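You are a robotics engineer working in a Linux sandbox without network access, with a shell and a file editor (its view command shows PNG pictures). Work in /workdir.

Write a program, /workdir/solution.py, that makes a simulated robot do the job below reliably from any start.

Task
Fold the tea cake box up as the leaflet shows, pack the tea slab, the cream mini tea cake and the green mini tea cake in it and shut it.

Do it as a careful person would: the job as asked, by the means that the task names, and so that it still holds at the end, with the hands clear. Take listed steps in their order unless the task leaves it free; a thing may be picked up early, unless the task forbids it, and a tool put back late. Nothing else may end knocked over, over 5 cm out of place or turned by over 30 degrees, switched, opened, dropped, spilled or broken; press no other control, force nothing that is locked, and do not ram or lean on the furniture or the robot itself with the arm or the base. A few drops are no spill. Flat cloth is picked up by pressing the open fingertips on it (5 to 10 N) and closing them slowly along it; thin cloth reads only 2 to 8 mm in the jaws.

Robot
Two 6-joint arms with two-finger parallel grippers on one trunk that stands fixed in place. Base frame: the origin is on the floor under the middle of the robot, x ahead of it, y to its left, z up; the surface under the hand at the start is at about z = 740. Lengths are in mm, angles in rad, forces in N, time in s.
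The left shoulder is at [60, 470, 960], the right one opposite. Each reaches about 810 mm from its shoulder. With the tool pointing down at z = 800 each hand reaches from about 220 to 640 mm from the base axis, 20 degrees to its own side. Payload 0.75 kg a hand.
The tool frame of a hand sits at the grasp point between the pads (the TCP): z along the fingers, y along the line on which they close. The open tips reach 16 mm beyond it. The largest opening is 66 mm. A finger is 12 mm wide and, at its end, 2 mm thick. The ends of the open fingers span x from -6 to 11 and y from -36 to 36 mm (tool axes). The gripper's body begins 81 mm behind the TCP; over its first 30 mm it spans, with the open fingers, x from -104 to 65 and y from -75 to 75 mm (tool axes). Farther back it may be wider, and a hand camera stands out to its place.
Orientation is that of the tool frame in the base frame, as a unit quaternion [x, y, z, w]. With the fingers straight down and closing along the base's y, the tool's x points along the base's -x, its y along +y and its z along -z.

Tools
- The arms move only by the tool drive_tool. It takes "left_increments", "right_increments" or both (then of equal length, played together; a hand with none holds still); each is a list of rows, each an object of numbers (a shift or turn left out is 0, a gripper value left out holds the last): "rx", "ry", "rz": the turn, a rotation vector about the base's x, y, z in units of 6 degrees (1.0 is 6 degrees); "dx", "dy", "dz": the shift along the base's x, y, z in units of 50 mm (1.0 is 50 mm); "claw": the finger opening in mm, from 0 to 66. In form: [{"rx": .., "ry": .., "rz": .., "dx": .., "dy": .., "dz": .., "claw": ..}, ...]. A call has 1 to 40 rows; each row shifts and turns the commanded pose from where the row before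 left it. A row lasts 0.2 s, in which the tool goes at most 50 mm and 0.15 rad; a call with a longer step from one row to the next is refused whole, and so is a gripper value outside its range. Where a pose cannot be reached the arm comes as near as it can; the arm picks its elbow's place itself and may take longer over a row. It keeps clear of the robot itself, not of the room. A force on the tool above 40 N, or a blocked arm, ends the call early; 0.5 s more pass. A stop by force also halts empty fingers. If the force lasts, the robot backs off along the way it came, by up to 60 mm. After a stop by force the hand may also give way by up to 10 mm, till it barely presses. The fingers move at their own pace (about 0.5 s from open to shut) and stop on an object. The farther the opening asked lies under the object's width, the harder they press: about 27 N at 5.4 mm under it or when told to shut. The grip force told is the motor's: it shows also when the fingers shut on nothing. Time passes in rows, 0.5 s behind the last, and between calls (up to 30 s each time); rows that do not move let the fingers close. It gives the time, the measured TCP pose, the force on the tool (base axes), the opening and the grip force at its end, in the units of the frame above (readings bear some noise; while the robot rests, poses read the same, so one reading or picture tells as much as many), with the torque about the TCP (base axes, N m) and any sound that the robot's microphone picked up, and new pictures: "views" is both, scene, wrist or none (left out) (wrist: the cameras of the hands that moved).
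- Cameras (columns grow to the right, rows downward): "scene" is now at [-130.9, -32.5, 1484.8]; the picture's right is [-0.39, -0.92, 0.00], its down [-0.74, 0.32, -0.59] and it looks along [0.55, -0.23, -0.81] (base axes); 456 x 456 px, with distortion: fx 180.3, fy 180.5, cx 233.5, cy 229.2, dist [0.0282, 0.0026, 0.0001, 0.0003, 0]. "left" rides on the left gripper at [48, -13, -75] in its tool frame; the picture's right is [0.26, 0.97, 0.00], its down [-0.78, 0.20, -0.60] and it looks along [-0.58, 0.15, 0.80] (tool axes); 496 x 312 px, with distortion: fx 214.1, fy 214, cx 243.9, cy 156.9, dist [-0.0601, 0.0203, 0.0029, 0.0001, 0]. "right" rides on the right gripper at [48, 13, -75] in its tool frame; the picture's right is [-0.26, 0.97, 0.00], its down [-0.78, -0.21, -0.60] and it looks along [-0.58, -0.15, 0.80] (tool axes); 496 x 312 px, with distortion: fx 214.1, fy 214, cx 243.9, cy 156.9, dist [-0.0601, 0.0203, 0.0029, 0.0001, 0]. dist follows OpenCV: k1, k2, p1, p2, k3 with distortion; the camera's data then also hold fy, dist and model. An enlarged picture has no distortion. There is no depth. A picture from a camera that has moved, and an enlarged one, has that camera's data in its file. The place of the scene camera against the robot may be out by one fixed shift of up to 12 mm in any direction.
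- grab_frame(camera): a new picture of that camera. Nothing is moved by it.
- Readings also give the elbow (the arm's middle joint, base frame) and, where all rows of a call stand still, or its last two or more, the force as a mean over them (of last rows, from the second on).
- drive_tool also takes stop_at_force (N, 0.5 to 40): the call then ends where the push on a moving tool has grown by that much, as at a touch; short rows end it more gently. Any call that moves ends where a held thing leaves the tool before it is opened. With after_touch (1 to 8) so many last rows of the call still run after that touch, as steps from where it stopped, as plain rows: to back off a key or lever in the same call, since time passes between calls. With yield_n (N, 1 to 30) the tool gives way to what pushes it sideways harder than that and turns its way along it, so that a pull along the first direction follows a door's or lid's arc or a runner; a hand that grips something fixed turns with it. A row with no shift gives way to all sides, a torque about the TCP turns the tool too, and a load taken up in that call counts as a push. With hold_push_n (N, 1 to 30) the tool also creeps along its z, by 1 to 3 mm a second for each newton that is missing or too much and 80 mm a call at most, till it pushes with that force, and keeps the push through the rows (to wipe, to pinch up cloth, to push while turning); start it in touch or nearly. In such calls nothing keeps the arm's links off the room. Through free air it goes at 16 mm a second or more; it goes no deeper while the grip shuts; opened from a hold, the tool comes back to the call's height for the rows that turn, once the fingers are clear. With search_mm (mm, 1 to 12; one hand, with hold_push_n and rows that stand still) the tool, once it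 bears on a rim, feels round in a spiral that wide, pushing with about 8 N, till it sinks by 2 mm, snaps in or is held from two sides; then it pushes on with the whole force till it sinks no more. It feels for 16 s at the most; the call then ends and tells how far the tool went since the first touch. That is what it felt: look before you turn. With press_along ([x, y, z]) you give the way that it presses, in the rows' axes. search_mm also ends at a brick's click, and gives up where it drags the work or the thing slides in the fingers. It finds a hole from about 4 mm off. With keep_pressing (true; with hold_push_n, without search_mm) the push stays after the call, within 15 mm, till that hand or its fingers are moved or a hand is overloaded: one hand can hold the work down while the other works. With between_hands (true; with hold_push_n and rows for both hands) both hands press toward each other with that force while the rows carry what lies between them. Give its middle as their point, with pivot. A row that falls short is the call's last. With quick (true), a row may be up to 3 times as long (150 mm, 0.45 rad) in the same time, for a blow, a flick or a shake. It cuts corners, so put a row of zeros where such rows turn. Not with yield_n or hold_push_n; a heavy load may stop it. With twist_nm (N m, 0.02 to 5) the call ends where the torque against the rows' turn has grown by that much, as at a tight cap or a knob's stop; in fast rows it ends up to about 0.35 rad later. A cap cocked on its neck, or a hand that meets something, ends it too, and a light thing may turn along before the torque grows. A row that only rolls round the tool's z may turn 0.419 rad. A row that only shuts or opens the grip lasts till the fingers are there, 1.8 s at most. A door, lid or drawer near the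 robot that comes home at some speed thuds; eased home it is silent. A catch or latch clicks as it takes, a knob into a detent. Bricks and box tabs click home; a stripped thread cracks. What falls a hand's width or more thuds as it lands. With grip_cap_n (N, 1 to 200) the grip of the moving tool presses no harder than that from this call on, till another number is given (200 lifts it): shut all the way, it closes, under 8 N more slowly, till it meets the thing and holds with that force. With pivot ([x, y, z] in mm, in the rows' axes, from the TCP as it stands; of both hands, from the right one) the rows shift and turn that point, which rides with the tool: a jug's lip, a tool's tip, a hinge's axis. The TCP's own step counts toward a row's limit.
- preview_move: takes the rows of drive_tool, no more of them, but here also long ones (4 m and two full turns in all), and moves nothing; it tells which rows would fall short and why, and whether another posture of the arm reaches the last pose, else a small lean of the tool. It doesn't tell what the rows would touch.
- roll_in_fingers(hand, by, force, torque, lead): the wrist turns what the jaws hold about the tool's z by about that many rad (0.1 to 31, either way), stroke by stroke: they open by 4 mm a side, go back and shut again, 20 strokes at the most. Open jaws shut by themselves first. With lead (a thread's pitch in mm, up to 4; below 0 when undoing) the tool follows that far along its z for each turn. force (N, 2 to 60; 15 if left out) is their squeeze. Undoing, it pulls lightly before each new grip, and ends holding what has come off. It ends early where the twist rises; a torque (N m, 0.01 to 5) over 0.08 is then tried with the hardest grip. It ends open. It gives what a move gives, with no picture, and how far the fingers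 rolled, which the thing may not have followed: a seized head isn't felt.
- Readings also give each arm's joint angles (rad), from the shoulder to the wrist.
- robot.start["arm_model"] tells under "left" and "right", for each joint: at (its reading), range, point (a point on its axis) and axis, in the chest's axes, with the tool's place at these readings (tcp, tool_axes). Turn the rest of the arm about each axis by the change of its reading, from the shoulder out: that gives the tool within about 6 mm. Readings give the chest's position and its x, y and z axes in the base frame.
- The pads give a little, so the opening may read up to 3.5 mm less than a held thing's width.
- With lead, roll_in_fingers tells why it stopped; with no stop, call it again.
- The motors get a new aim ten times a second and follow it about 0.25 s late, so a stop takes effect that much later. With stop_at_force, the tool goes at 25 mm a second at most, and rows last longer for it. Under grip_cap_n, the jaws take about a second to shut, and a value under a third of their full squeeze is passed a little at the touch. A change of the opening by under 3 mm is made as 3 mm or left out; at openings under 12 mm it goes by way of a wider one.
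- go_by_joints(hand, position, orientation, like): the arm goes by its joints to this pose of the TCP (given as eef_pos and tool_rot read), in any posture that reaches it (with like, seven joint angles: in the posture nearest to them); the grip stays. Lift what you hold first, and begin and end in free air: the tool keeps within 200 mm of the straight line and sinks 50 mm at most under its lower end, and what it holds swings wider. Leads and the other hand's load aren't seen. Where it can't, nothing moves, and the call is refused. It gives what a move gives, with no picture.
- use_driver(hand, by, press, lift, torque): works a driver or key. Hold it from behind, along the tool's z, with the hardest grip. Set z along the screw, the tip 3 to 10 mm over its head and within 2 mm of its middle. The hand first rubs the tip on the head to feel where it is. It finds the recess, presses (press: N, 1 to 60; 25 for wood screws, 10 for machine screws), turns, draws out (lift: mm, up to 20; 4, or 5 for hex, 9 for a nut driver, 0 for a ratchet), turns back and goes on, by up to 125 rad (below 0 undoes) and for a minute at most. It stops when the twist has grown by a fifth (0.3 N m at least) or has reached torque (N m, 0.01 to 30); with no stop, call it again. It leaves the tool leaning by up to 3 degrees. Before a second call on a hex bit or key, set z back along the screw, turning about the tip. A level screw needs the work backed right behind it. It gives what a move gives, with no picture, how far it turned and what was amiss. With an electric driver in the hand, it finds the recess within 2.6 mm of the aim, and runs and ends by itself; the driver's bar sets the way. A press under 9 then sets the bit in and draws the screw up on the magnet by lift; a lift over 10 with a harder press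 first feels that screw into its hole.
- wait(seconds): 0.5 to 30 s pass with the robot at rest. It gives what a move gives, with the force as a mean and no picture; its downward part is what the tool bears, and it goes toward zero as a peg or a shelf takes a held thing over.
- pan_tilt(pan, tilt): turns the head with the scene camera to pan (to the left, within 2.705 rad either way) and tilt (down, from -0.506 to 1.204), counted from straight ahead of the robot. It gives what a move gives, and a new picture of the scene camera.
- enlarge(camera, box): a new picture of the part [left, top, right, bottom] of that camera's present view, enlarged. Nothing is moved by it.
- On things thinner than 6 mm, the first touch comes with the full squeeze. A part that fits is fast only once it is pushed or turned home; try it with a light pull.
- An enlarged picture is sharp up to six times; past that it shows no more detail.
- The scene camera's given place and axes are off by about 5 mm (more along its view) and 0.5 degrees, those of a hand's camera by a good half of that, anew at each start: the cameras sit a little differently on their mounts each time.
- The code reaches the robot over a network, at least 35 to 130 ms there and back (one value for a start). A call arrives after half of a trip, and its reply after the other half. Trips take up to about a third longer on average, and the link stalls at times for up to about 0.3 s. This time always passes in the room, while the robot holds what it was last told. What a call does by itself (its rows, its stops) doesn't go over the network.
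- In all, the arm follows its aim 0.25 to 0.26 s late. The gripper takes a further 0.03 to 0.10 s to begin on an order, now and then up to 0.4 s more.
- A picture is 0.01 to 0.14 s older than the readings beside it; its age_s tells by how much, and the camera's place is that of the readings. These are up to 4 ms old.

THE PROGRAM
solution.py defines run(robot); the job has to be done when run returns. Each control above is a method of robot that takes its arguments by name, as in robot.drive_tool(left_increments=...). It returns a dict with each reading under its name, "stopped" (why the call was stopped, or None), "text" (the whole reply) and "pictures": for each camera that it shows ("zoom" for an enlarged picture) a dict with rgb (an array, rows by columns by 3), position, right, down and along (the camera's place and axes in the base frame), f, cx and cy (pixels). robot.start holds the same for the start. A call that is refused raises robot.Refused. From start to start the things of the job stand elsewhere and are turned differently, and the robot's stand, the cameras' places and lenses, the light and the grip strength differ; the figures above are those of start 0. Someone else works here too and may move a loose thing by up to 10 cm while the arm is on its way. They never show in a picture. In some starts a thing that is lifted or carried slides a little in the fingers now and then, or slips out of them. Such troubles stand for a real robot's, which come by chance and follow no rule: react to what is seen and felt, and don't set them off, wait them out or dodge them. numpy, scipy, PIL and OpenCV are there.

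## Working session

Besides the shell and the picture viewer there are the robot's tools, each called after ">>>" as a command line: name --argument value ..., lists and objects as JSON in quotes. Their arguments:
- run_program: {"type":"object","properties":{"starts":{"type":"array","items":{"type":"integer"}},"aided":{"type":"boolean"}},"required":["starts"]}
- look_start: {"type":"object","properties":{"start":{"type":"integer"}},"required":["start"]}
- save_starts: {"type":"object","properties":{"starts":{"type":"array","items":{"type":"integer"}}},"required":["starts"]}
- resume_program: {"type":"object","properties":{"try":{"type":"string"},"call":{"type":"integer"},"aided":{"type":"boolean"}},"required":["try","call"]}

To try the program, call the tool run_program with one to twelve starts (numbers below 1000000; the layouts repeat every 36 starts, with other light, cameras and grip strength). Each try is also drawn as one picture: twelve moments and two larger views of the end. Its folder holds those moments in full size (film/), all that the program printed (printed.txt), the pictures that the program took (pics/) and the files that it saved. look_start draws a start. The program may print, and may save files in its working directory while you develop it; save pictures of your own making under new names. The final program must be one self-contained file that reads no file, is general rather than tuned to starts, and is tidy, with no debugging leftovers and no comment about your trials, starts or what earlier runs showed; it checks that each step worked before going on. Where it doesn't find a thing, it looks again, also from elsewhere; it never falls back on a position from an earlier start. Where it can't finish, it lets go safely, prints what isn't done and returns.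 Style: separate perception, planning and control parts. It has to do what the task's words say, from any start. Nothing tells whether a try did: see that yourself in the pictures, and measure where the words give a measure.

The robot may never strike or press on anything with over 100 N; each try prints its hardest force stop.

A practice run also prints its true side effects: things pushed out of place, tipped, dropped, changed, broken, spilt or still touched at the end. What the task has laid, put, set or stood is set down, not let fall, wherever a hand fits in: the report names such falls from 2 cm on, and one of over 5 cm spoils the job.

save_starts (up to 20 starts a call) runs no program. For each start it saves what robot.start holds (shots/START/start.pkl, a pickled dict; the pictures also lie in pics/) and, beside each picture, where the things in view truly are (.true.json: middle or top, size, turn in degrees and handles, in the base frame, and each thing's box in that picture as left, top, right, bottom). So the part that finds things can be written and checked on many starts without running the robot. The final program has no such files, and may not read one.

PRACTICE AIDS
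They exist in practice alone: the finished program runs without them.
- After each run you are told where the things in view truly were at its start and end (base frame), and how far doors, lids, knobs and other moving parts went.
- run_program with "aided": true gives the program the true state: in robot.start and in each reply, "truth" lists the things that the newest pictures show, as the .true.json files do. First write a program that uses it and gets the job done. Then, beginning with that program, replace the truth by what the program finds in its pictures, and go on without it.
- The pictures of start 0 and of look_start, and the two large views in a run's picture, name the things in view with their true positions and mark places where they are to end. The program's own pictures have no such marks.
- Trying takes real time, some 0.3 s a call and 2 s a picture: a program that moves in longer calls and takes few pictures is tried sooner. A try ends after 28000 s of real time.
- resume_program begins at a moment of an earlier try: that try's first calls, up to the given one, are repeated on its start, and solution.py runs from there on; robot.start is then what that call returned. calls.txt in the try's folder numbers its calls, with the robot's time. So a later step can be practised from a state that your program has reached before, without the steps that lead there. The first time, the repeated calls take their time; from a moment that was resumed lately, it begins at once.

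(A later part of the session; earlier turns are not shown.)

```bash
cd /workdir && cat dev/dbg.py dev/ops.py
```

```text
import cv2, json, pickle
np.set_printoptions(precision=1, suppress=True, linewidth=170)
def save(name, pic):
    cv2.imwrite(name + '.png', cv2.cvtColor(pic['rgb'], cv2.COLOR_RGB2BGR))
    json.dump({k: (v.tolist() if hasattr(v, 'tolist') else v) for k, v in pic.items() if k != 'rgb'}, open(name + '.json', 'w'))
SHORT = {'left side': 'FS', 'right side': 'NS', 'left front ear': 'Ffe', 'right front ear': 'Nfe', 'left back ear': 'Fbe', 'right back ear': 'Nbe', 'front wall': 'fw', 'wall top': 'top', 'inner wall': 'inn', 'back wall': 'bw', 'lid': 'lid', 'left lid wing': 'Fw', 'right lid wing': 'Nw', 'lid flap': 'flap'}
class Dbg:
    def __init__(s, d):
        s.d = d; s.robot = d.robot; s.n = 0; s.last = {}; s.ang = {}; s.pic = d.reading.get('pictures', {}).get('scene'); s.c = None; s.calls = 0
        s.take(d.reading)
    def take(s, r):
        for t in r.get('truth') or []:
            if t['name'] == 'tea cake box': s.c = vec(*t['centre'][:2], TABLE); s.yaw = (t['yaw'] % 360) - 180; s.tilt = t['tilt']; s.Rb = turnd(Z, s.yaw)
            elif 'now' in t and t['name'][13:] in SHORT: s.ang[SHORT[t['name'][13:]]] = t['now']
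    def state(s, all=False):
        s.take(s.d.reading)
        now = dict(s.ang, box=(*s.c[:2].astype(int).tolist(), s.yaw, s.tilt))
        o = ' '.join(f'{k}={v}' for k, v in now.items() if all or (v != s.last.get(k) if k == 'box' else abs(v - s.last.get(k, 0)) > .6))
            if k == 'box' or abs(v - s.last.get(k, 0)) > .6: s.last[k] = v
        snd, s.d.sounds = s.d.sounds, ''
        return o + (' SOUND ' + snd if snd else '')
    def rep(s, H, tag=''):
        s.d.go(); st = s.state()
        print(tag, H.name[0], s.Rb.T @ (H.where()[0] - s.c), 'e', s.Rb.T @ (H.where()[0] - H.aim()[0]), 'F', np.round(s.d.reading[H.name + '_force']).astype(int), st)
    def head(s, pan=0.15, tilt=0.95):
        r = s.robot.pan_tilt(pan=pan, tilt=tilt); s.pic = r['pictures']['scene']; s.take(r)
    def zoom(s, P, w=45):
        s.d.go()
        p = s.pic; d = np.array(P) - p['position']; z = d @ p['along']
        u, v = p['cx'] + p['f'] * (d @ p['right']) / z, p['cy'] + p['f'] * (d @ p['down']) / z
        r = s.robot.enlarge(camera='scene', box=[int(u - w), int(v - w), int(u + w), int(v + w)]); save(f'z{s.n:02d}', r['pictures']['zoom']); s.n += 1; s.take(r)
    def wrist(s, H):
        s.d.go()
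        r = s.robot.grab_frame(camera=H.name); save(f'z{s.n:02d}', r['pictures'][H.name]); s.n += 1; s.take(r)

def tcp(H, q):
    p, r = H.pose_at(q); return p - r @ H.tip, r
LOG = []
_step, _go = Hand.step, Driver.go
def step(self, q, force=None, claw=None):
    n = len(self.path); _step(self, q, force, claw)
    self.claw = claw if claw is not None else getattr(self, 'claw', 66)
    self.trace = getattr(self, 'trace', []) + [(q, self.claw)] * (len(self.path) - n)
def go(self, **o):
    T = [getattr(h, 'trace', []) or [(h.q, getattr(h, 'claw', 66))] for h in self.hands]
    if any(h.path for h in self.hands):
        m = [1e3, 1e3, 1e3, 1e3]
        for i in range(max(map(len, T))):
            S = [t[min(i, len(t) - 1)] for t in T]
            B = [Body(h.kin.side, c) for h, (q, c) in zip(self.hands, S)]; P = [tcp(h, q) for h, (q, c) in zip(self.hands, S)]
            pts = [b.placed(p) for b, p in zip(B, P)]; A = np.vstack(pts)
            m[0] = min(m[0], B[0].gap(P[0], pts[1]), B[1].gap(P[1], pts[0]))
            m[1] = min(m[1], np.maximum(A[:, 0] - 185, A[:, 2] - 833).min())
            m[2] = min(m[2], *[np.degrees(abs(q[4])) for h, (q, c) in zip(self.hands, S) if h.path])
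            m[3] = min(m[3], *[p[b.points[:, 2] < -69][:, 2].min() - TABLE for p, b in zip(pts, B)])
        w = [f'{n}={v:.0f}' for n, v, lim in zip(('hands', 'plate', 'J5', 'low'), m, (20, 12, 15, 25)) if v < lim]
        if w: print('   near:', *w)
    for h in self.hands: h.trace = []
    moved = [h for h in self.hands if h.path]
    _go(self, **o)
    LOG.extend(dict(h=h.name, q=h.q, sent=h.sent, read=h.read_q, drag=h.drag, force=h.force, tip=h.tip, claw=getattr(h, 'claw', 66), t=self.reading.get('time')) for h in self.hands)
    pickle.dump(LOG, open('log.pkl', 'wb'))
Hand.step, Driver.go = step, go
class Ops:
    def __init__(s, robot, holder=None):
        s.d = Driver(robot); s.L, s.R = s.d.hands; s.g = Dbg(s.d); s.g.head()
        if RESUME:
            for H in s.d.hands:
                for k, v in RESUME[H.name].items(): setattr(H, k, np.array(v))
                H.commanded = H.sent
        else: s.d.zero()
    def W(s, *p): return s.g.c + s.g.Rb @ vec(*p)
    def park(s, H, up=70):
        H.shift(vec(0, 30 * H.kin.side, up), pace=25, force=(0, 0, 0)); H.swing(vec(380, 240 * H.kin.side, 930), attitude(90 * H.kin.side, -90 * H.kin.side, 10))
    def hold(s, H, x, y, lean=28, F=18, high=70, claw=66, rot=None):
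        H.tip = vec(-2.5, 0, 16)
        H.swing(s.W(x, y, high), s.g.Rb @ (attitude(90 * H.kin.side, -90 * H.kin.side, lean) if rot is None else rot), claw=claw); H.line(s.W(x, y, 15))
        H.line(s.W(x, y, 3), pace=4); H.shift(0 * Z, force=-F * Z, rows=3); s.g.rep(H, 'hold')
    def lift(s, H, up=25):
        H.shift(0 * X, force=(0, 0, 0), rows=2); H.shift(up * Z); s.park(H); s.g.rep(H, 'up')
    def drag(s, H, v):
        H.shift(0 * Z, force=-7 * Z, rows=2); H.shift(v, force=-7 * Z + 3 * unit(v), pace=5); H.shift(0 * Z, force=-7 * Z, rows=2); s.g.rep(H, 'drag')
    def crease(s, H, O, key, hinge, u, r, rot, tip, claw, T, F1, F2, depth=14, P=18, high=70, top=170, first=30, between=None):
        g, d = s.g, s.d
        H.tip = tip; rot = g.Rb @ rot; u = g.Rb @ u
        ray = lambda a: u * cosd(a) + Z * sind(a)
        h = s.W(*hinge, 0)
        H.swing(h + u * (r + 8) + high * Z, rot, claw=claw); H.line(h + u * (r + 8) + 12 * Z)
        H.line(h + u * (r + 8) - 3 * Z, pace=3); H.shift(0 * Z, force=-4 * Z, rows=2); g.rep(H, 'down')
        h[2] = H.where()[0][2]
        def press(F):
            H.line(h + u * (r + 8), force=-2 * Z)
            H.line(h + u * (r - 1), force=-3 * u - 1.5 * Z, rows=4)
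            H.line(h + u * r, force=-F * u, rows=3); O.shift(0 * Z, force=-P * Z + .5 * F * u, rows=3); g.rep(H, f'in {F}')
            return h + u * ((H.where()[0] - h) @ u - r)
        def polar(h):
            v = H.where()[0] - h
            return np.hypot(v @ u, v[2]), np.degrees(np.arctan2(v[2], v @ u))
        for attempt in range(3):
            F = F1 + 2 * attempt
            k = press(F)
            for a in [2, 5, 8, 11, 14, 17, 21, 25, *range(30, first + 1, 5)]: H.to(k + r * ray(a), force=-F * ray(.8 * a) + T * np.interp(a, [0, 10, 30], [0, .62, .95]) * ray(a + 90))
            g.rep(H, 'arc'); print('   polar', np.array(polar(k)))
            O.shift(0 * Z, force=-P * Z, rows=2)
            H.line(k + (r + 3) * ray(first - 8), force=(0, 0, 0), rows=2); H.line(k + (r + 10) * ray(first / 2), rows=2); H.line(h + (r + 8) * u, pace=3); g.rep(H, 'off')
            if g.ang.get(key, 9) + (key == 'inn') * g.ang['top'] > 3: break
        if between: between()
        h = press(F2)
        for A in ([2, 5, 9, 14, 20, 26, 33, 40], [48, 56, 64, 74, 84, 94], list(np.linspace(105, top, 6).round())):
            for a in A:
                rr = r - np.interp(a, [30, 70], [0, depth]); Fr = np.interp(a, [25, 60], [F2, 0]); Ft = T * np.interp(a, [0, 15, 30, 90], [0, .6, .9, .6])
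                f = -Fr * ray(a) + Ft * ray(a + 90)
                H.to(h + rr * ray(a) + 4 * Z * np.clip((a - 90) / 90, 0, 1), force=f); O.shift(0 * Z, force=-P * Z - .5 * (f @ u) * u)
            g.rep(H, f'push{a}')
        if top > 160: H.line(h - u * (r - depth) + 4 * Z, force=-15 * Z, rows=4); g.rep(H, 'flat')
        for a in range(top, 59, -15): H.to(h + (r - depth) * ray(a) + 4 * Z, force=(0, 0, 0))
        H.shift(12 * u + 60 * Z); g.rep(H, 'done')
    def ear(s, H, sx, sy, lean, r=47, nudge=False):
        g = s.g; Rb, c = g.Rb, g.c; H.tip = vec(2.5, 31.5 * sx * -sy, 16)
        rot = Rb @ attitude(90 * sy, -90 * sy, lean)
        assert (rot @ H.tip) @ Rb[:, 0] * sx > 0
        def at(a, up=0):
            z = np.interp(a, [45, 90], [17, 28])
            hinge = vec(sx * np.interp(a, [45, 90, 130], [98, 99, 95]), sy * 63, z + up)
            return c + Rb @ (hinge + r * vec(-sx * sind(a), sy * cosd(a), 0))
        H.swing(at(-80, 70), rot, claw=66); H.line(at(-80)); g.rep(H, 'ear in')
        for A in (range(-65, 51, 12), range(60, 91, 10), range(100, 141, 10), (150, 160)):
            for a in A: H.to(at(a), force=1.5 * Rb @ vec(-sx * cosd(a), -sy * sind(a), 0) * (a > 0))
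            g.rep(H, f'ear{a}')
        for a in (145, 130, 115): H.to(at(a), force=(0, 0, 0))
        H.shift(45 * Z)
        if nudge:
            p = lambda x, z: c + Rb @ vec(sx * x, sy * 15, z)
            H.line(p(125, 72)); H.line(p(125, 32)); H.line(p(96, 32), pace=6, force=-sx * Rb[:, 0]); g.rep(H, 'nudged'); H.line(p(115, 36), force=(0, 0, 0)); H.shift(40 * Z)
        g.rep(H, 'ear off')
    def ear2(s, H, sx, sy, lean, r=42):
        g = s.g; Rb, c = g.Rb, g.c; H.tip = vec(2.5, 0, 16)
        rot = Rb @ attitude(90 * sy, -90 * sy, lean)
        def go(a, outer, up=0, how=H.to, **k):
            inner = 96.5 - r * sind(a) + 1.4 * cosd(a); y = 63 + r * cosd(a) + np.interp(a, [110, 160], [6, 0])
            outer = min(outer, inner + 63)
            how(c + Rb @ vec(sx * (inner + outer) / 2, sy * y, 26 + up), rot, claw=min(66, outer - inner + 3), **k)
        go(55, 130, 50, H.swing); go(55, 130, how=H.line); g.rep(H, 'ear2 in')
        for A in ((65, 80, 95, 110), (120, 130, 140, 150, 160)):
            for a in A: go(a, np.interp(a, [90, 130, 160], [116, 108, 101]))
            g.rep(H, f'ear{a}')
        H.line(c + Rb @ vec(sx * 94, sy * (63 - r), 26), claw=0, rows=6); s.d.go(grip_cap_n=10); g.rep(H, f'pinch {H.opening}')
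        for a in (160, 145, 130, 115, 100, 85, 75): go(a, 118)
        H.shift(45 * Z); g.rep(H, 'ear2 off')
    def jaws(s, H, outer, inner, force=None, rows=1):
        outer, inner = np.array(outer, float), np.array(inner, float); v = outer - inner
        H.tip = vec(2.5, 0, 16); claw = min(66, np.hypot(*v) + 3)
        H.line(s.W(0, *(outer + inner) / 2), s.g.Rb @ attitude(0, -90, np.degrees(np.arctan2(-v[1], v[0]))), force=force, claw=claw, rows=rows)
    def double(s):
        d, L, R, g, W = s.d, s.L, s.R, s.g, s.W
        s.hold(R, 5, 82, rot=attitude(-90, 75, 34), claw=0, high=110)
        def between():
            R.shift(0 * X, force=(0, 0, 0), rows=2); R.shift(vec(0, -10, 20)); s.hold(R, 0, -12, high=25, claw=20)
        s.crease(L, R, 'inn', (0, 121), Y, 51, attitude(0, -90, 20), vec(2.5, 12.5, 16), 28, 6, 11, 5, first=40, between=between)
        L.tip = vec(2.5, 0, 16); att = lambda lean: g.Rb @ attitude(0, -90, lean)
        L.line(W(0, 123, 70), att(4), claw=45); L.line(W(0, 123, 32), att(0)); L.shift(0 * X, claw=0, rows=4); g.rep(L, 'grip')
        for phi in range(5, 46, 5): L.to(W(0, 66.5 + 57 * cosd(phi) - 2, 31.4 + 57 * sind(phi)), force=5 * Z)
        g.rep(L, 'lifted')
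        L.line(W(0, 114, 54), force=(0, 0, 0)); L.shift(0 * X, claw=66, rows=3); g.rep(L, 'let go')
        R.shift(0 * X, force=(0, 0, 0), rows=2); R.shift(12 * Z); s.hold(R, 0, -50, high=15, claw=20)
    def roll(s):
        d, L, R, g, W = s.d, s.L, s.R, s.g, s.W
        at = lambda phi, r: vec(66.5 + r * cosd(phi) + 1.4 * sind(phi), 1.4 + r * sind(phi))
        reach = lambda lean: 63 * vec(-cosd(lean), sind(lean))
        for O, lean in ((vec(142, 40), 10), (vec(135, 6), 30), (at(8, 50), 30)): s.jaws(L, O, O + reach(lean))
        for A in ((20, 30, 40, 50, 60, 70), (80, 89)):
            for phi in A:
                O = at(phi, np.interp(phi, [10, 50], [50, 44])); s.jaws(L, O, O + reach(np.interp(phi, [50, 90], [30, 48])), force=3 * (Z * cosd(phi) - g.Rb[:, 1] * sind(phi)))
            g.rep(L, f'raise{phi}')
    def tuck(s):
        d, L, R, g, W = s.d, s.L, s.R, s.g, s.W
        root = vec(64.5, 57); r = 42
        def pose(th, F):
            O = vec(68.5, np.interp(th, [55, 120, 180], [45, 30, 17])); I = root + np.interp(th, [55, 90], [46, r]) * vec(-sind(th), cosd(th)) + 1.4 * vec(cosd(th), sind(th))
            s.jaws(L, O, I, force=-F * Z, rows=2)
        def inner():
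            p, rot = L.where(); p = g.Rb.T @ (p - rot[:, 1] * (L.opening / 2 - 1.5) * np.sign(rot[:, 1] @ g.Rb[:, 1]) - g.c); v = p[1:] - root
            return np.hypot(*v), np.degrees(np.arctan2(-v[0], v[1]))
        for th in (55, 70, 90): pose(th, (th > 80) * 4)
        g.rep(L, 'roll90'); F = 6
        for k in range(12):
            rr, th = inner(); print('   r, th', round(rr), round(th), 'open', L.opening, 'F', F)
            if th > 165: break
            pose(min(178, th + 12), F); g.rep(L, 'roll')
            if inner()[1] < th + 7: F = min(F + 4, 20)
        L.shift(0 * X, claw=0, rows=4, force=-5 * Z); g.rep(L, 'pinch'); print(L.opening); g.zoom(W(0, 60, 20))
        L.shift(0 * X, claw=30, rows=3, force=0 * Z); g.rep(L, 'open'); L.shift(60 * Z); g.rep(L, 'up')
    def move(s, H, x, y, yaw, F=8):
        g = s.g; H.shift(0 * Z, force=-F * Z, rows=2); s.d.go(); g.take(s.d.reading)
        p, rot = H.aim(); T = turnd(Z, yaw - g.yaw); goal = vec(x, y, TABLE) + T @ (p - g.c)
        H.shift(0 * Z, force=-F * Z + 3 * unit(goal - p), rows=1); H.line(goal, T @ rot, pace=5); H.shift(0 * Z, force=-F * Z, rows=2); g.rep(H, 'moved')
        if hasattr(s, 'fake'): s.fake(x, y, yaw)
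    def carry(s, x, y, yaw):
        g, L = s.g, s.L; L.tip = vec(2.5, 0, 16)
        L.swing(s.W(0, 63.5, 90), g.Rb @ attitude(0), claw=40); L.line(s.W(0, 63.5, 28)); L.shift(0 * X, claw=0, rows=7); s.d.go(grip_cap_n=12); g.rep(L, 'grip')
        p, rot = L.aim(); T = turnd(Z, yaw - g.yaw); goal = vec(x, y, TABLE) + T @ (p - g.c)
        L.line(goal, T @ rot, pace=10); L.shift(0 * X, rows=1); L.shift(0 * X, claw=40, rows=4); L.shift(60 * Z); g.rep(L, 'carried')
        if hasattr(s, 'fake'): s.fake(x, y, yaw)
    def things(s):
        return [t for t in s.d.reading.get('truth') or [] if t['name'] in ('tea slab', 'mini tea cake')]
    def put(s, p, pick, at, rot, width, slide):
        d, R, g, W = s.d, s.R, s.g, s.W; R.tip = vec(2.5, 0, 6)
        p = vec(p[0], p[1], TABLE + 15)
        R.swing(p + 90 * Z, pick, claw=66); R.line(p + 25 * Z); d.settle(R); R.line(p, pace=8); g.rep(R, 'at')
        R.shift(0 * X, claw=0, rows=8); d.go(grip_cap_n=5); print('   grip', R.opening, d.reading['right_gripper_force'])
        R.shift(66 * Z); q = W(at[0], at[1] + slide, 15 + 2.8)
        R.swing(q + 66 * Z, g.Rb @ rot); d.settle(R); R.line(q + 3 * Z, pace=8); R.line(W(*at, 17.8 + 2), pace=3); R.shift(-3 * Z, rows=2); g.rep(R, 'set')
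        R.shift(0 * X, claw=width + 7, rows=4); R.shift(70 * Z, pace=8); g.rep(R, 'left'); print([(g.Rb.T @ (vec(*t['centre']) - g.c), t['yaw']) for t in s.things()])
    def shut(s):
        d, L, R, g, W = s.d, s.L, s.R, s.g, s.W
        B = vec(-66.5, 1.4); ray = lambda b: vec(-cosd(b), sind(b)); P = lambda v: W(0, *v); Rb = g.Rb
        L.tip = vec(-2.5, 0, 16); L.swing(W(0, 75, 100), Rb @ attitude(90, -90, 45), claw=20); L.line(W(0, 66.5, 62)); L.line(W(0, 66.5, 53), pace=3)
        L.shift(0 * X, force=Rb @ vec(0, -6, -16), rows=3); g.rep(L, 'hold')
        R.tip = vec(2.5, 0, 16); att = lambda lean: Rb @ attitude(0, 90, lean)
        flap = lambda b, lean: B + 173.5 * ray(b) + 17 * ray(90 - lean)
        R.swing(P(flap(0, 34) + 70 * ray(56)), att(34), claw=34); R.line(P(flap(0, 34))); R.shift(0 * X, claw=0, rows=7); d.go(grip_cap_n=15); g.rep(R, 'flap')
        for b in range(3, 76, 3): lean = 34 - 29 * b / 75; R.to(P(flap(b, lean)), att(lean))
        g.rep(R, 'raised')
        for b in range(70, 34, -5): R.to(P(flap(b, 0)), att(5))
        R.shift(0 * X, claw=50, rows=4); R.shift(45 * Z); g.rep(R, 'let go')
        under = lambda b, r, off: B + r * ray(b) + off * ray(b - 90)
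        R.line(P(vec(-270, 170)), att(30), claw=0); R.line(P(vec(-245, 85)), att(55)); R.line(P(under(36, 160, 16)))
        for A in (range(36, 61, 4), range(64, 91, 4)):
            for b in A: R.to(P(under(b, 160, np.interp(b, [36, 60], [10, 2]))), att(np.interp(b, [60, 90], [55, 48])))
            g.rep(R, f'bw{b}')
        H = vec(-66.5, 51.9)
        def lid(lam, r, F=0): R.to(P(H + r * ray(90 + lam) + 2 * ray(lam)), att(np.interp(lam, [0, 60], [48, 28])), force=F * Rb @ vec(0, *ray(lam + 180)))
        for A in (range(0, 31, 3), range(33, 60, 3)):
            for lam in A: lid(lam, np.interp(lam, [0, 58], [110, 48]), 2 + lam / 30)
            g.rep(R, f'lid{lam}')
        g.zoom(W(0, 0, 50))
        C = lambda lam: H + 123 * ray(90 + lam)
        L.shift(0 * X, force=0 * X, rows=2); L.tip = vec(5, 0, 16); L.line(W(0, 105, 75)); L.line(P(C(58) + vec(55, 15)))
        for a in range(95, 184, 11): L.to(P(C(58) + 29 * ray(90 + a) + 2 * ray(a)), force=Rb @ vec(0, -4, 0) * max(0, a - 120) / 60)
        g.rep(L, 'flap in')
        for lam in range(60, 77, 2): lid(lam, 48, 7); L.to(P(C(lam) + vec(-1, -27)))
        g.rep(L, 'down'); g.zoom(W(0, 0, 50))
        L.shift(Rb @ vec(0, 20, 8), force=0 * X, pace=5); g.rep(L, 'off')
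        for lam in range(78, 91, 3): lid(lam, 48, 12)
        g.rep(R, 'shut')
        L.line(W(0, 80, 100)); L.line(W(0, 45, 90)); L.line(W(0, 45, 54), pace=5); L.shift(0 * X, force=-10 * Z, rows=3); g.rep(L, 'press')
        R.shift(0 * X, force=0 * X, rows=2); R.shift(40 * Z); s.park(R); g.rep(R, 'away')
        s.lift(L, 40)
```

```bash
cd /workdir && cat dev/e29.py dev/e30.py dev/cal1.py dev/lib.py dev/b.sh dev/dry.py
```

```text
def shut(s):
    d, L, R, g, W = s.d, s.L, s.R, s.g, s.W
    B = vec(-66.5, 1.4); ray = lambda b: vec(-cosd(b), sind(b)); P = lambda v: W(0, *v); Rb = g.Rb; V = lambda v: Rb @ vec(0, *v)
    I = vec(52.5, 53.3)
    L.tip = vec(2.5, 0, 16); L.swing(P(I + vec(0, 50)), Rb @ attitude(0, -90, 45), claw=0); L.line(P(I + vec(0, 10))); L.line(P(I - vec(0, 2)), pace=3)
    L.shift(0 * X, force=V((-1, -12)), rows=3); g.rep(L, 'hold')
    R.tip = vec(2.5, 0, 16); att = lambda lean: Rb @ attitude(0, 90, lean)
    lean = lambda b: max(28 - b, -13)
    flap = lambda b: (P(B + 174 * ray(b) + 17 * ray(90 - lean(b))), att(lean(b)))
    p, rot = flap(0); R.swing(p - 70 * rot[:, 2], rot, claw=34); R.line(p); R.shift(0 * X, claw=0, rows=7); d.go(grip_cap_n=15); g.rep(R, 'flap')
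    for b in range(3, 73, 3): R.to(*flap(b))
    g.rep(R, 'raised')
    for b in range(67, 31, -5): R.to(*flap(b))
    R.shift(0 * X, claw=50, rows=4); R.shift(40 * Z); g.rep(R, 'let go')
    def under(b, r=150):
        lean = np.interp(b, [55, 90], [62, 36]); slope = np.radians(max(0, 90 - (lean - 23) - b))
        return P(B + r * ray(b) + (2 + 25 * np.tan(slope)) * ray(b - 90)), att(lean)
    R.line(P((-285, 180)), att(15), claw=0); R.line(*under(27, 200)); R.line(*under(27)); g.rep(R, 'under')
    for b in range(30, 91, 5): R.to(*under(b), force=V(1.5 * ray(b + 90)))
    g.rep(R, f'bw{b}')
    H = vec(-66.5, 51.9)
    def lid(lam, F, brace=0, r=None):
        upper = H + (r or np.interp(lam, [5, 45, 59, 60, 90], [98, 56, 46, 57, 61])) * ray(90 + lam) + 2 * ray(lam)
        lean = np.interp(lam, [60, 75, 90], [36, 23, 9]); gap = np.interp(lam, [10, 35], [0, 64])
        R.to(P(upper - gap / 2 * vec(cosd(lean), sind(lean))), att(lean), force=V(F * ray(lam + 180) + vec(brace, 0)), claw=gap * 66 / 64)
    for A in (range(0, 31, 5), range(33, 58, 3)):
        for lam in A: lid(lam, 2 + lam / 30)
        g.rep(R, f'lid{lam}')
    for r in (46, 49, 52, 55, 57): lid(60, 4, r=r)
    g.rep(R, 'braced')
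    C = lambda lam: H + 123 * ray(90 + lam)
    on = lambda lam, phi, r=29: P(C(lam) + r * ray(90 + lam + phi) + 2.5 * ray(lam + phi))
    L.shift(0 * X, force=0 * X, rows=2); L.line(P((74, 66))); L.line(P((88, 105))); L.line(on(60, 40)); d.go()
    for A in (range(48, 81, 8), range(85, 110, 4)):
        for phi in A:
            F = np.interp(phi, [55, 109], [0, 4.5]); L.to(on(60, phi), force=V(F * ray(180 + 60 + phi))); lid(60, 4, F * .7)
        g.rep(L, f'flap {phi}'); g.rep(R)
    g.zoom(W(0, 30, 60), 35)
    for lam in range(62, 73, 2): lid(lam, 4, 3.2); L.to(on(lam, 109))
    g.rep(R, 'down'); g.rep(L)
    for lam in (74, 76, 78): lid(lam, 5, 3.2); L.to(P((53.5, 60)), force=V((-4.5, -1)))
    g.rep(R, 'down'); g.zoom(W(0, 30, 60), 35)
    for k in (.66, .33, 0): L.to(P((53.5 + 8 * (1 - k), 61)), force=V((-4.5 * k, 0))); lid(78, 5, 3.2 * k)
    L.shift(V((25, 8)), pace=8); g.rep(L, 'off')
    for lam in range(80, 91, 2): lid(lam, 7)
    R.shift(0 * X, force=-12 * Z, rows=3); g.rep(R, 'shut'); s.park(L)
    R.shift(0 * X, force=0 * X, rows=2); R.shift(vec(0, -3, 8), pace=2); g.rep(R, 'eased'); R.shift(vec(0, -10, 50)); s.park(R); g.rep(R, 'away')
    s.d.reading = s.d.robot.wait(seconds=20)
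def run(robot):
    o = Ops(robot); d, L, R, g, W = o.d, o.L, o.R, o.g, o.W
    shut(o); g.zoom(W(0, 0, 20), 35); print(g.state(True))
def run(robot):
    o = Ops(robot); d, L, R, g, W = o.d, o.L, o.R, o.g, o.W
    o.park(L, 0); o.park(R, 0); d.go(); g.zoom(vec(400, 50, 740), 60)
    log = [dict(truth=robot.start['truth'])]
    def shot(H, tag):
        g.wrist(H); log.append(dict(n=g.n - 1, h=H.name, tag=tag, q=H.read_q, drag=H.drag, force=H.force, opening=H.opening, truth=d.reading.get('truth')))
    c = g.c
    for H, side in ((L, 1), (R, -1)):
        H.tip = vec(2.5, 0, 16); f = 90 * side; x = min(c[0], 420); y = c[1] - 50
        for tag, p, rot, claw in (('a', (x, y - 30 * side, 130), attitude(f, -f, 28), 66), ('b', (x, y - 60 * side, 100), attitude(f, -f, 10), 0), ('c', (x + 70, y - 60 * side, 70), attitude(f, -f, 30), 30),
                                  ('d', (x - 70, y - 60 * side, 70), attitude(f, -f, 24), 66), ('e', (x - 50, y + 50 * side, 110), attitude(0, -f, 10), 66), ('f', (x - 50, y - 20 * side, 110), attitude(0, -f, 45), 0),
                                  ('g', (x + 10, y + 40 * side, 110), attitude(180 if side < 0 else 140, 0, 20), 66), ('h', (x - 20, y + 100 * side, 120), attitude(-f, -f, 10), 66), ('a', (x, y - 30 * side, 130), attitude(f, -f, 28), 66)):
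            p = vec(*p) + TABLE * Z
            for k in range(8):
                try: H.solve(p, rot); break
                except Trouble: p = p + vec(-10, 20 * side, 0)
            else: print('skip', tag); continue
            H.swing(p, rot, claw=claw); H.shift(0 * X, rows=3); shot(H, tag)
        try:
            H.swing(vec(x, max(y - 40 * side, -20) if side > 0 else min(y + 40, 60), 800), attitude(f, -f, 28)); H.shift(-45 * Z); shot(H, 'low'); H.shift(-12 * Z, pace=3); H.shift(0 * Z, force=-18 * Z, rows=3); shot(H, 'press')
            H.shift(0 * Z, force=0 * Z, rows=2); H.shift(40 * Z)
        except Trouble as e: print(e)
        o.park(H); d.go()
    pickle.dump(log, open('cal.pkl', 'wb'))
exec(open('/workdir/dev/lib.py').read())
def fields(cam):
    im=cv2.GaussianBlur(cam.rgb,(0,0),0.6); f=im[...,0]-im[...,2]; br=im.sum(2)
    card=np.percentile(f,75); f=f/max(card,40)
    dark=cv2.dilate(cv2.morphologyEx((br<.5*np.percentile(br,85)).astype(np.uint8),cv2.MORPH_OPEN,np.ones((9,9))),np.ones((7,7))).astype(np.float32)
    return f,dark
def wfit(cam,box,pivot,tries=10):
    f,dark=fields(cam); spread=vec(6,6,6,.05,.05,.05); rng=np.random.default_rng(0); best=None
    mv=lambda v:cam.moved(v[:3],v[3:],pivot)
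    def model(v):
        o=Outline(mv(v),box); P=o.placed(box,o.points); return (lambda w:mv(w).project(P)),o.normals
    for t in range(tries):
        v,hit=fit_edges(f,dark,model,spread,(20,14,8,5,3,2,2),start=rng.normal(size=6)*spread*.6*(t>0))
        if best is None or hit.sum()>best[1].sum(): best=v,hit
        if hit.mean()>.8 and t>0: break
    return best+(model,)
if __name__=='__main__':
  out=[]
  for st in sys.argv[1:]:
    d=f'/workdir/runs/046_start{st}/'; log=pickle.load(open(d+'cal.pkl','rb')); box,res=true_flat(log[0]['truth']); print(st,box.pose(),abs(res).max())
    for e in log[1:]:
        if e['tag'] in ('low','press'): continue
        b=true_flat(e['truth'])[0] if e['h']=='right' and e['truth'] and sum(t['name'].startswith('tea cake box') for t in e['truth'])>5 else box
        cam=Camera(load(d+f"z{e['n']:02d}")); p,R=Kinematics(1 if e['h']=='left' else -1).forward(e['q']); tip=p+R@vec(2.5,0,16)
        v,hit,model=wfit(cam,b,tip)
        print(e['h'][0],e['tag'],hit.sum(),round(hit.mean(),2),'dp',v[:3],'dr',np.degrees(v[3:]),'| tool dp',R.T@v[:3],'dr',R.T@np.degrees(v[3:]),'q',np.degrees(e['q']).round())
        out.append(dict(st=st,v=v,hit=hit,box=b.pose(),**{k:e[k] for k in ('h','tag','q','n','drag')}))
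        im=cv2.cvtColor(cam.rgb.astype(np.uint8),cv2.COLOR_RGB2BGR)
        for u in model(v)[0](v): cv2.circle(im,tuple(np.round(u).astype(int)),1,(255,0,0),-1)
        cv2.imwrite(f"/tmp/f{st}_{e['n']:02d}.png",im)
  pickle.dump(out,open('/tmp/cal1.pkl','wb'))
import sys, json, pickle, glob, time
for n in ('kin','body','box','per','con'): exec(open(f'/workdir/dev/{n}.py').read())
np.set_printoptions(precision=1, suppress=True, linewidth=170)
def load(f):
    d=json.load(open(f+'.json')); d['rgb']=cv2.cvtColor(cv2.imread(f+'.png'),cv2.COLOR_BGR2RGB); return d
OFF={'':(0,0),' lid':(0,-178.5),' back wall':(0,-91.75),' front wall':(0,92),' wall top':(0,120.5),' left side':(121.75,0),' right side':(-121.75,0),' lid flap':(0,-260.5),' left lid wing':(110.6,-180.7),' right lid wing':(-110.6,-180.7),' right back ear':(-122,-91),' left back ear':(122,-91),' right front ear':(-122,92.5),' left front ear':(122,92.5)}
def true_flat(truth):
    A=[];B=[]
    for t in truth:
        k=t['name'][12:]
        if t['name'].startswith('tea cake box') and k in OFF: A.append(OFF[k]);B.append(t['centre'][:2])
    A=np.array(A);B=np.array(B);a=A-A.mean(0);b=B-B.mean(0)
    yaw=np.degrees(np.arctan2((a[:,0]*b[:,1]-a[:,1]*b[:,0]).sum(),(a*b).sum())); R=turnd(Z,yaw)[:2,:2]
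    c=B.mean(0)-R@A.mean(0); return Box(*c,yaw), (B-c)@R-A
#!/bin/sh
# b.sh eN [RUN CALL]: build solution.py; with RUN CALL the controller state of that moment is embedded (for resume)
cd /workdir; cat dev/kin.py dev/body.py dev/con.py dev/dbg.py dev/ops.py dev/$1.py > solution.py
python3 - "$2" "$3" >> solution.py <<'E2'
import sys, pickle, glob
if not sys.argv[1]: print('RESUME = None'); sys.exit()
d=glob.glob(f'runs/{sys.argv[1]}_*')[0]
t=[float(l.split()[1]) for l in open(d+'/calls.txt') if l.split()[0]==sys.argv[2]][0]
st={e['h']:{k:list(map(float,e[k])) for k in ('q','sent','drag','force','tip') if k in e}|({'claw':e['claw']} if 'claw' in e else {}) for e in pickle.load(open(d+'/log.pkl','rb')) if e['t']<=t+.06}
print('RESUME =',st)
E2
# dry run with a perfect kinematic robot: checks reach, clearances, code errors
import sys, pickle, json, glob, os; sys.path.insert(0,'/workdir')
import solution as S, numpy as np
from scipy.spatial.transform import Rotation as Rot
os.makedirs('/tmp/dry',exist_ok=True); os.chdir('/tmp/dry')
class Fake:
    class Refused(Exception): pass
    def __init__(s,n,box=None):
        s.start=pickle.load(open(f'/workdir/shots/{n}/start.pkl','rb')); s.t=0
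        d=json.load(open(f'/workdir/shots/{n}/pics/000_scene.true.json')); s.start['truth']=d if isinstance(d,list) else d.get('things',d)
        if box:
            for t in s.start['truth']:
                if t['name']=='tea cake box': t['centre'][:2]=box[:2]; t['yaw']=180+box[2]
        if '-p' in sys.argv:
            for h,g in (('left',1),('right',-1)):
                R=S.attitude(90*g,-90*g,10); p=S.vec(380,240*g,945)
                s.start[h+'_eef_pos']=p; s.start[h+'_tool_rot']=Rot.from_matrix(R).as_quat(); s.start[h+'_joint angles']=np.insert(S.Kinematics(g).inverse(p,R)[0],2,0)
        s.r=dict(s.start,stopped=None); s.calls=0
        for h in ('left','right'): s.r[h+'_joint angles']=np.array(s.r[h+'_joint angles'],float)
    def drive_tool(s,**k):
        s.calls+=1; s.r=dict(s.r)
        for h,g in (('left',1),('right',-1)):
            rows=k.get(h+'_increments') or []
            p=np.array(s.r[h+'_eef_pos'],float); R=Rot.from_quat(s.r[h+'_tool_rot']); q=s.r[h+'_joint angles'][S.Hand.JOINTS]
            for w in rows:
                p=p+50*np.array([w.get(a,0) for a in ('dx','dy','dz')]); R=Rot.from_rotvec(np.radians(6)*np.array([w.get(a,0) for a in ('rx','ry','rz')]))*R
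                q=S.Kinematics(g).inverse(p,R.as_matrix(),q)[0]
                if 'claw' in w: s.r[h+'_opening']=w['claw']
            s.r[h+'_eef_pos']=p; s.r[h+'_tool_rot']=R.as_quat(); s.r[h+'_joint angles']=np.insert(q,2,0)
            if rows: n=len(rows)
        s.t+=n*.2+.6; return s.r
    def pan_tilt(s,**k): return s.r
    def wait(s,**k): return s.r
    def grab_frame(s,**k): return s.r
    def enlarge(s,**k): return dict(s.r,pictures=dict(zoom=s.r['pictures']['scene']))
S.Hand.SLACK=S.Hand.SLACK*0; S.Kinematics.sag=lambda s,q:0*q; S.Hand.STIFFNESS=S.Hand.STIFFNESS*1e6
if hasattr(S,'Dbg') and '-v' not in sys.argv:
    S.Dbg.rep=lambda s,H,tag='':(s.d.go(),print(tag,end='; '))
if hasattr(S,'Ops'):
    _drag=S.Ops.drag
    def drag(s,H,v):
        _drag(s,H,v)
        for t in f.start['truth']:
            if t['name']=='tea cake box': t['centre'][:2]=t['centre'][:2]+v[:2]
        s.g.take(f.start)
    S.Ops.drag=drag
    def fake(s,x,y,yaw):
        for t in f.start['truth']:
            if t['name']=='tea cake box': t['centre'][:2]=[x,y]; t['yaw']=180+yaw
        s.g.take(f.start)
    S.Ops.fake=fake
a=[v for v in sys.argv[1:] if v not in ('-v','-p')]
f=Fake(int(a[0]),[float(v) for v in a[1:]]); S.run(f); print('\ncalls',f.calls,'time',f.t)
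```

```bash
cd /workdir && for e in e13 e16 e17 e18 e19 e20 e21 e22 e23; do echo "## $e"; cat dev/$e.py; done; ls runs | tail -40 | tr '\n' ' '
```

```text
## e13
def run(robot):
    o = Ops(robot); d, L, R, g, W = o.d, o.L, o.R, o.g, o.W
    o.park(L, 0); o.park(R, 0); d.go()
    o.hold(L, 0, 20, F=7); o.drag(L, vec(30, -20, 0)); L.shift(0 * Z, force=-18 * Z, rows=2)
    o.crease(R, L, 'NS', (-96.5, -35), -X, 50.5, turnd(Y, -10) @ attitude(-90, 90, 24), vec(-2.5, -31.5, 16), 66, 4.5, 10, 6, top=148)
    o.park(R); d.go(); o.drag(L, -55 * X); o.lift(L)
    o.hold(R, 0, -20)
    o.crease(L, R, 'FS', (96.5, 35), X, 50.5, turnd(Y, 10) @ attitude(90, -90, 24), vec(-2.5, -31.5, 16), 66, 4.5, 10, 6, top=148)
    o.park(L); d.go()
    R.shift(0 * X, force=(0, 0, 0)); R.shift(30 * Z); o.hold(R, 0, -90, F=12, high=30)
    o.ear(L, 1, 1, 15); o.ear(L, -1, 1, 0); o.park(L); d.go(); o.lift(R, 60)
    o.hold(L, 0, 95, F=12)
    o.ear(R, 1, -1, 25); o.ear(R, -1, -1, 0); o.park(R); d.go(); o.lift(L, 60)
    g.zoom(W(0, 0, 20))
## e16
def run(robot):
    o = Ops(robot); d, L, R, g, W = o.d, o.L, o.R, o.g, o.W
    o.park(L, 0); o.park(R, 0); d.go()
    o.hold(L, 0, 20, F=7); o.drag(L, vec(38, -42, 0)); L.shift(0 * Z, force=-18 * Z, rows=2)
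    o.crease(R, L, 'NS', (-96.5, -35), -X, 50.5, turnd(Y, -10) @ attitude(-90, 90, 24), vec(-2.5, -31.5, 16), 66, 4.5, 10, 6)
    o.park(R); d.go(); o.drag(L, -66 * X); o.lift(L)
    o.hold(R, 0, -20)
    o.crease(L, R, 'FS', (96.5, 35), X, 50.5, turnd(Y, 10) @ attitude(90, -90, 24), vec(-2.5, -31.5, 16), 66, 4.5, 10, 6)
    o.park(L); d.go(); o.lift(R, 60)
    o.hold(L, 0, 95, F=12)
    o.ear(R, 1, -1, 25); o.ear(R, -1, -1, 0); o.park(R); d.go(); o.lift(L, 60)
    o.hold(R, 0, -110, F=12)
    o.ear(L, 1, 1, 15, nudge=True); o.ear(L, -1, 1, 0, nudge=True); o.park(L); d.go(); o.lift(R, 60)
    g.zoom(W(0, 0, 20))
## e17
def run(robot):
    o = Ops(robot); d, L, R, g, W = o.d, o.L, o.R, o.g, o.W
    o.double(); o.roll(); o.park(L); d.go(); o.lift(R, 70); g.zoom(W(0, 0, 20))
## e18
def run(robot):
    o = Ops(robot); d, L, R, g, W = o.d, o.L, o.R, o.g, o.W
    L.tip = vec(2.5, 0, 16); R.tip = vec(-2.5, 0, 16)
    o.tuck(); o.park(L); d.go(); o.lift(R, 70); g.zoom(W(0, 0, 20))
## e19
def run(robot):
    o = Ops(robot); d, L, R, g, W = o.d, o.L, o.R, o.g, o.W
    R.claw = 0
    def rep(H, tag):
        g.rep(H, tag); print('     L', d.reading['left_opening'], d.reading['left_gripper_force'], [k for k in d.reading if not k.startswith(('left_', 'right_', 'chest'))])
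    L.shift(0 * X, claw=0, rows=4); d.go(grip_cap_n=200); rep(L, 'pinch')
    L.shift(0 * X, claw=30, rows=4); rep(L, 'open')
    R.shift(0 * X, force=-36 * Z, rows=3); rep(R, 'more')
    R.shift(0 * X, force=0 * Z, rows=2); R.shift(20 * Z); rep(R, 'up')
    print(g.state(True))
## e20
def run(robot):
    o = Ops(robot); d, L, R, g, W = o.d, o.L, o.R, o.g, o.W
    o.lift(L, 90); o.carry(380, 115, 0); o.park(L); o.hold(L, 0, -142, high=90)
    o.crease(R, L, 'Fw', (92.7, -193), X, 41.8, turnd(Y, 10) @ attitude(-90, 90, 24), vec(-2.5, 31.5, 16), 66, 4.5, 10, 6, depth=10)
    o.park(R); d.go()
    o.crease(R, L, 'flap', (0, -240), -Y, 41, attitude(0, 90, 20), vec(2.5, -12.5, 16), 28, 7.5, 15, 7, depth=10, top=120)
    o.park(R); d.go(); o.lift(L, 90)
    g.zoom(W(0, -80, 20), 55)
## e21
def run(robot):
    o = Ops(robot); d, L, R, g, W = o.d, o.L, o.R, o.g, o.W
    r = 41; u = -g.Rb[:, 1]; ray = lambda a: u * cosd(a) + Z * sind(a)
    for side, lean in ((0, 0), (0, 6), (0, 12), (0, 20), (15, 0), (15, 10), (15, 20)):
        out = []
        rot = g.Rb @ turnd(X, lean) @ turnd(Y, -side) @ attitude(0)
        R.tip = vec(7.5 if side else 2.5, -12.5, 16)
        for F in (3, 5, 7):
            g.take(d.reading); h = W(0, -240, 0)
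            if F == 3: R.swing(h + u * (r + 8) + 50 * Z, rot, claw=28)
            R.line(h + u * (r + 8) + 10 * Z); R.line(h + u * (r + 8) - 3 * Z, pace=3); R.shift(0 * Z, force=-4 * Z, rows=2); d.go()
            h[2] = R.where()[0][2]
            R.line(h + u * (r + 8), force=-2 * Z); R.line(h + u * (r - 1), force=-3 * u - 1.5 * Z, rows=4); R.line(h + u * r, force=-F * u, rows=3); d.go(); g.take(d.reading)
            a0 = g.ang['flap']; k = h + u * ((R.where()[0] - h) @ u - r)
            for a in (2, 4, 6, 8): R.to(k + r * ray(a), force=-F * u + .55 * a * Z)
            d.go(); g.take(d.reading); v = R.where()[0] - k
            out.append(f"F{F}: {a0:.0f}>{g.ang['flap']:.0f} ({v @ u - r:.0f},{v[2]:.0f})")
            R.line(k + (r + 10) * ray(8), force=0 * Z, rows=2); R.line(h + u * (r + 10) + 10 * Z)
        R.shift(40 * Z)
        print(side, lean, *out, g.state())
## e22
def run(robot):
    o = Ops(robot); d, L, R, g, W = o.d, o.L, o.R, o.g, o.W
    o.crease(R, L, 'flap', (0, -240), -Y, 41, attitude(0, 90, 9), vec(2.5, -16, 16), 35, 7, 8, 5, depth=10, top=120)
    o.park(R); d.go(); o.lift(L, 90); o.carry(400, 50, 0); o.park(L); d.go()
    o.put((384, -277), attitude(160, -20, 20), (0, -37), attitude(180, 0, 20), 46, 9)
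    o.put((490, -294), attitude(-90, 90, 28), (39, 16), attitude(-90, 90, 28), 56, 6)
    o.put((350, -437), attitude(0, 180, 28), (-39, 16), attitude(-90, 90, 28), 56, 6)
    o.park(R); d.go(); g.zoom(W(0, -40, 20), 55)
    o.shut(); g.zoom(W(0, 0, 20)); print(g.state(True))
## e23
def run(robot):
    o = Ops(robot); d, L, R, g, W = o.d, o.L, o.R, o.g, o.W
    Rb = g.Rb
    L.tip = vec(-2.5, 0, 16); L.swing(W(0, 75, 100), Rb @ attitude(90, -90, 45), claw=20); L.line(W(0, 66.5, 62)); L.line(W(0, 66.5, 53), pace=3)
    L.shift(0 * X, force=Rb @ vec(0, -3, -12), rows=3); g.rep(L, 'hold')
    o.ear2(R, 1, -1, 32); o.ear2(R, -1, -1, 10); o.park(R); d.go(); o.lift(L, 40)
    g.zoom(W(0, -40, 20), 55)
    o.put((384, -277), attitude(160, -20, 20), (0, -37), attitude(180, 0, 20), 46, 9)
    o.put((490, -294), attitude(-90, 90, 28), (39, 16), attitude(-90, 90, 28), 56, 6)
    o.put((350, -437), attitude(0, 180, 28), (-39, 16), attitude(-90, 90, 28), 56, 6)
    o.park(R); d.go(); g.zoom(W(0, -40, 20), 55)
    o.shut(); g.zoom(W(0, 0, 20)); print(g.state(True))
012_start5 013_start5 014_start5 015_start5 016_start5 017_start5 018_start11 018_start2 018_start9 019_start5 020_start5 021_start5 022_start5 023_start5 024_start5 025_start5 026_start5 027_start5 028_start5 029_start5 030_start5 031_start5 032_start5 033_start5 034_start5 035_start5 036_start5 037_start5 038_start5 039_start5 040_start5 041_start5 042_start5 043_start5 044_start5 045_start5 046_start2 046_start3 046_start4 046_start6 
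```

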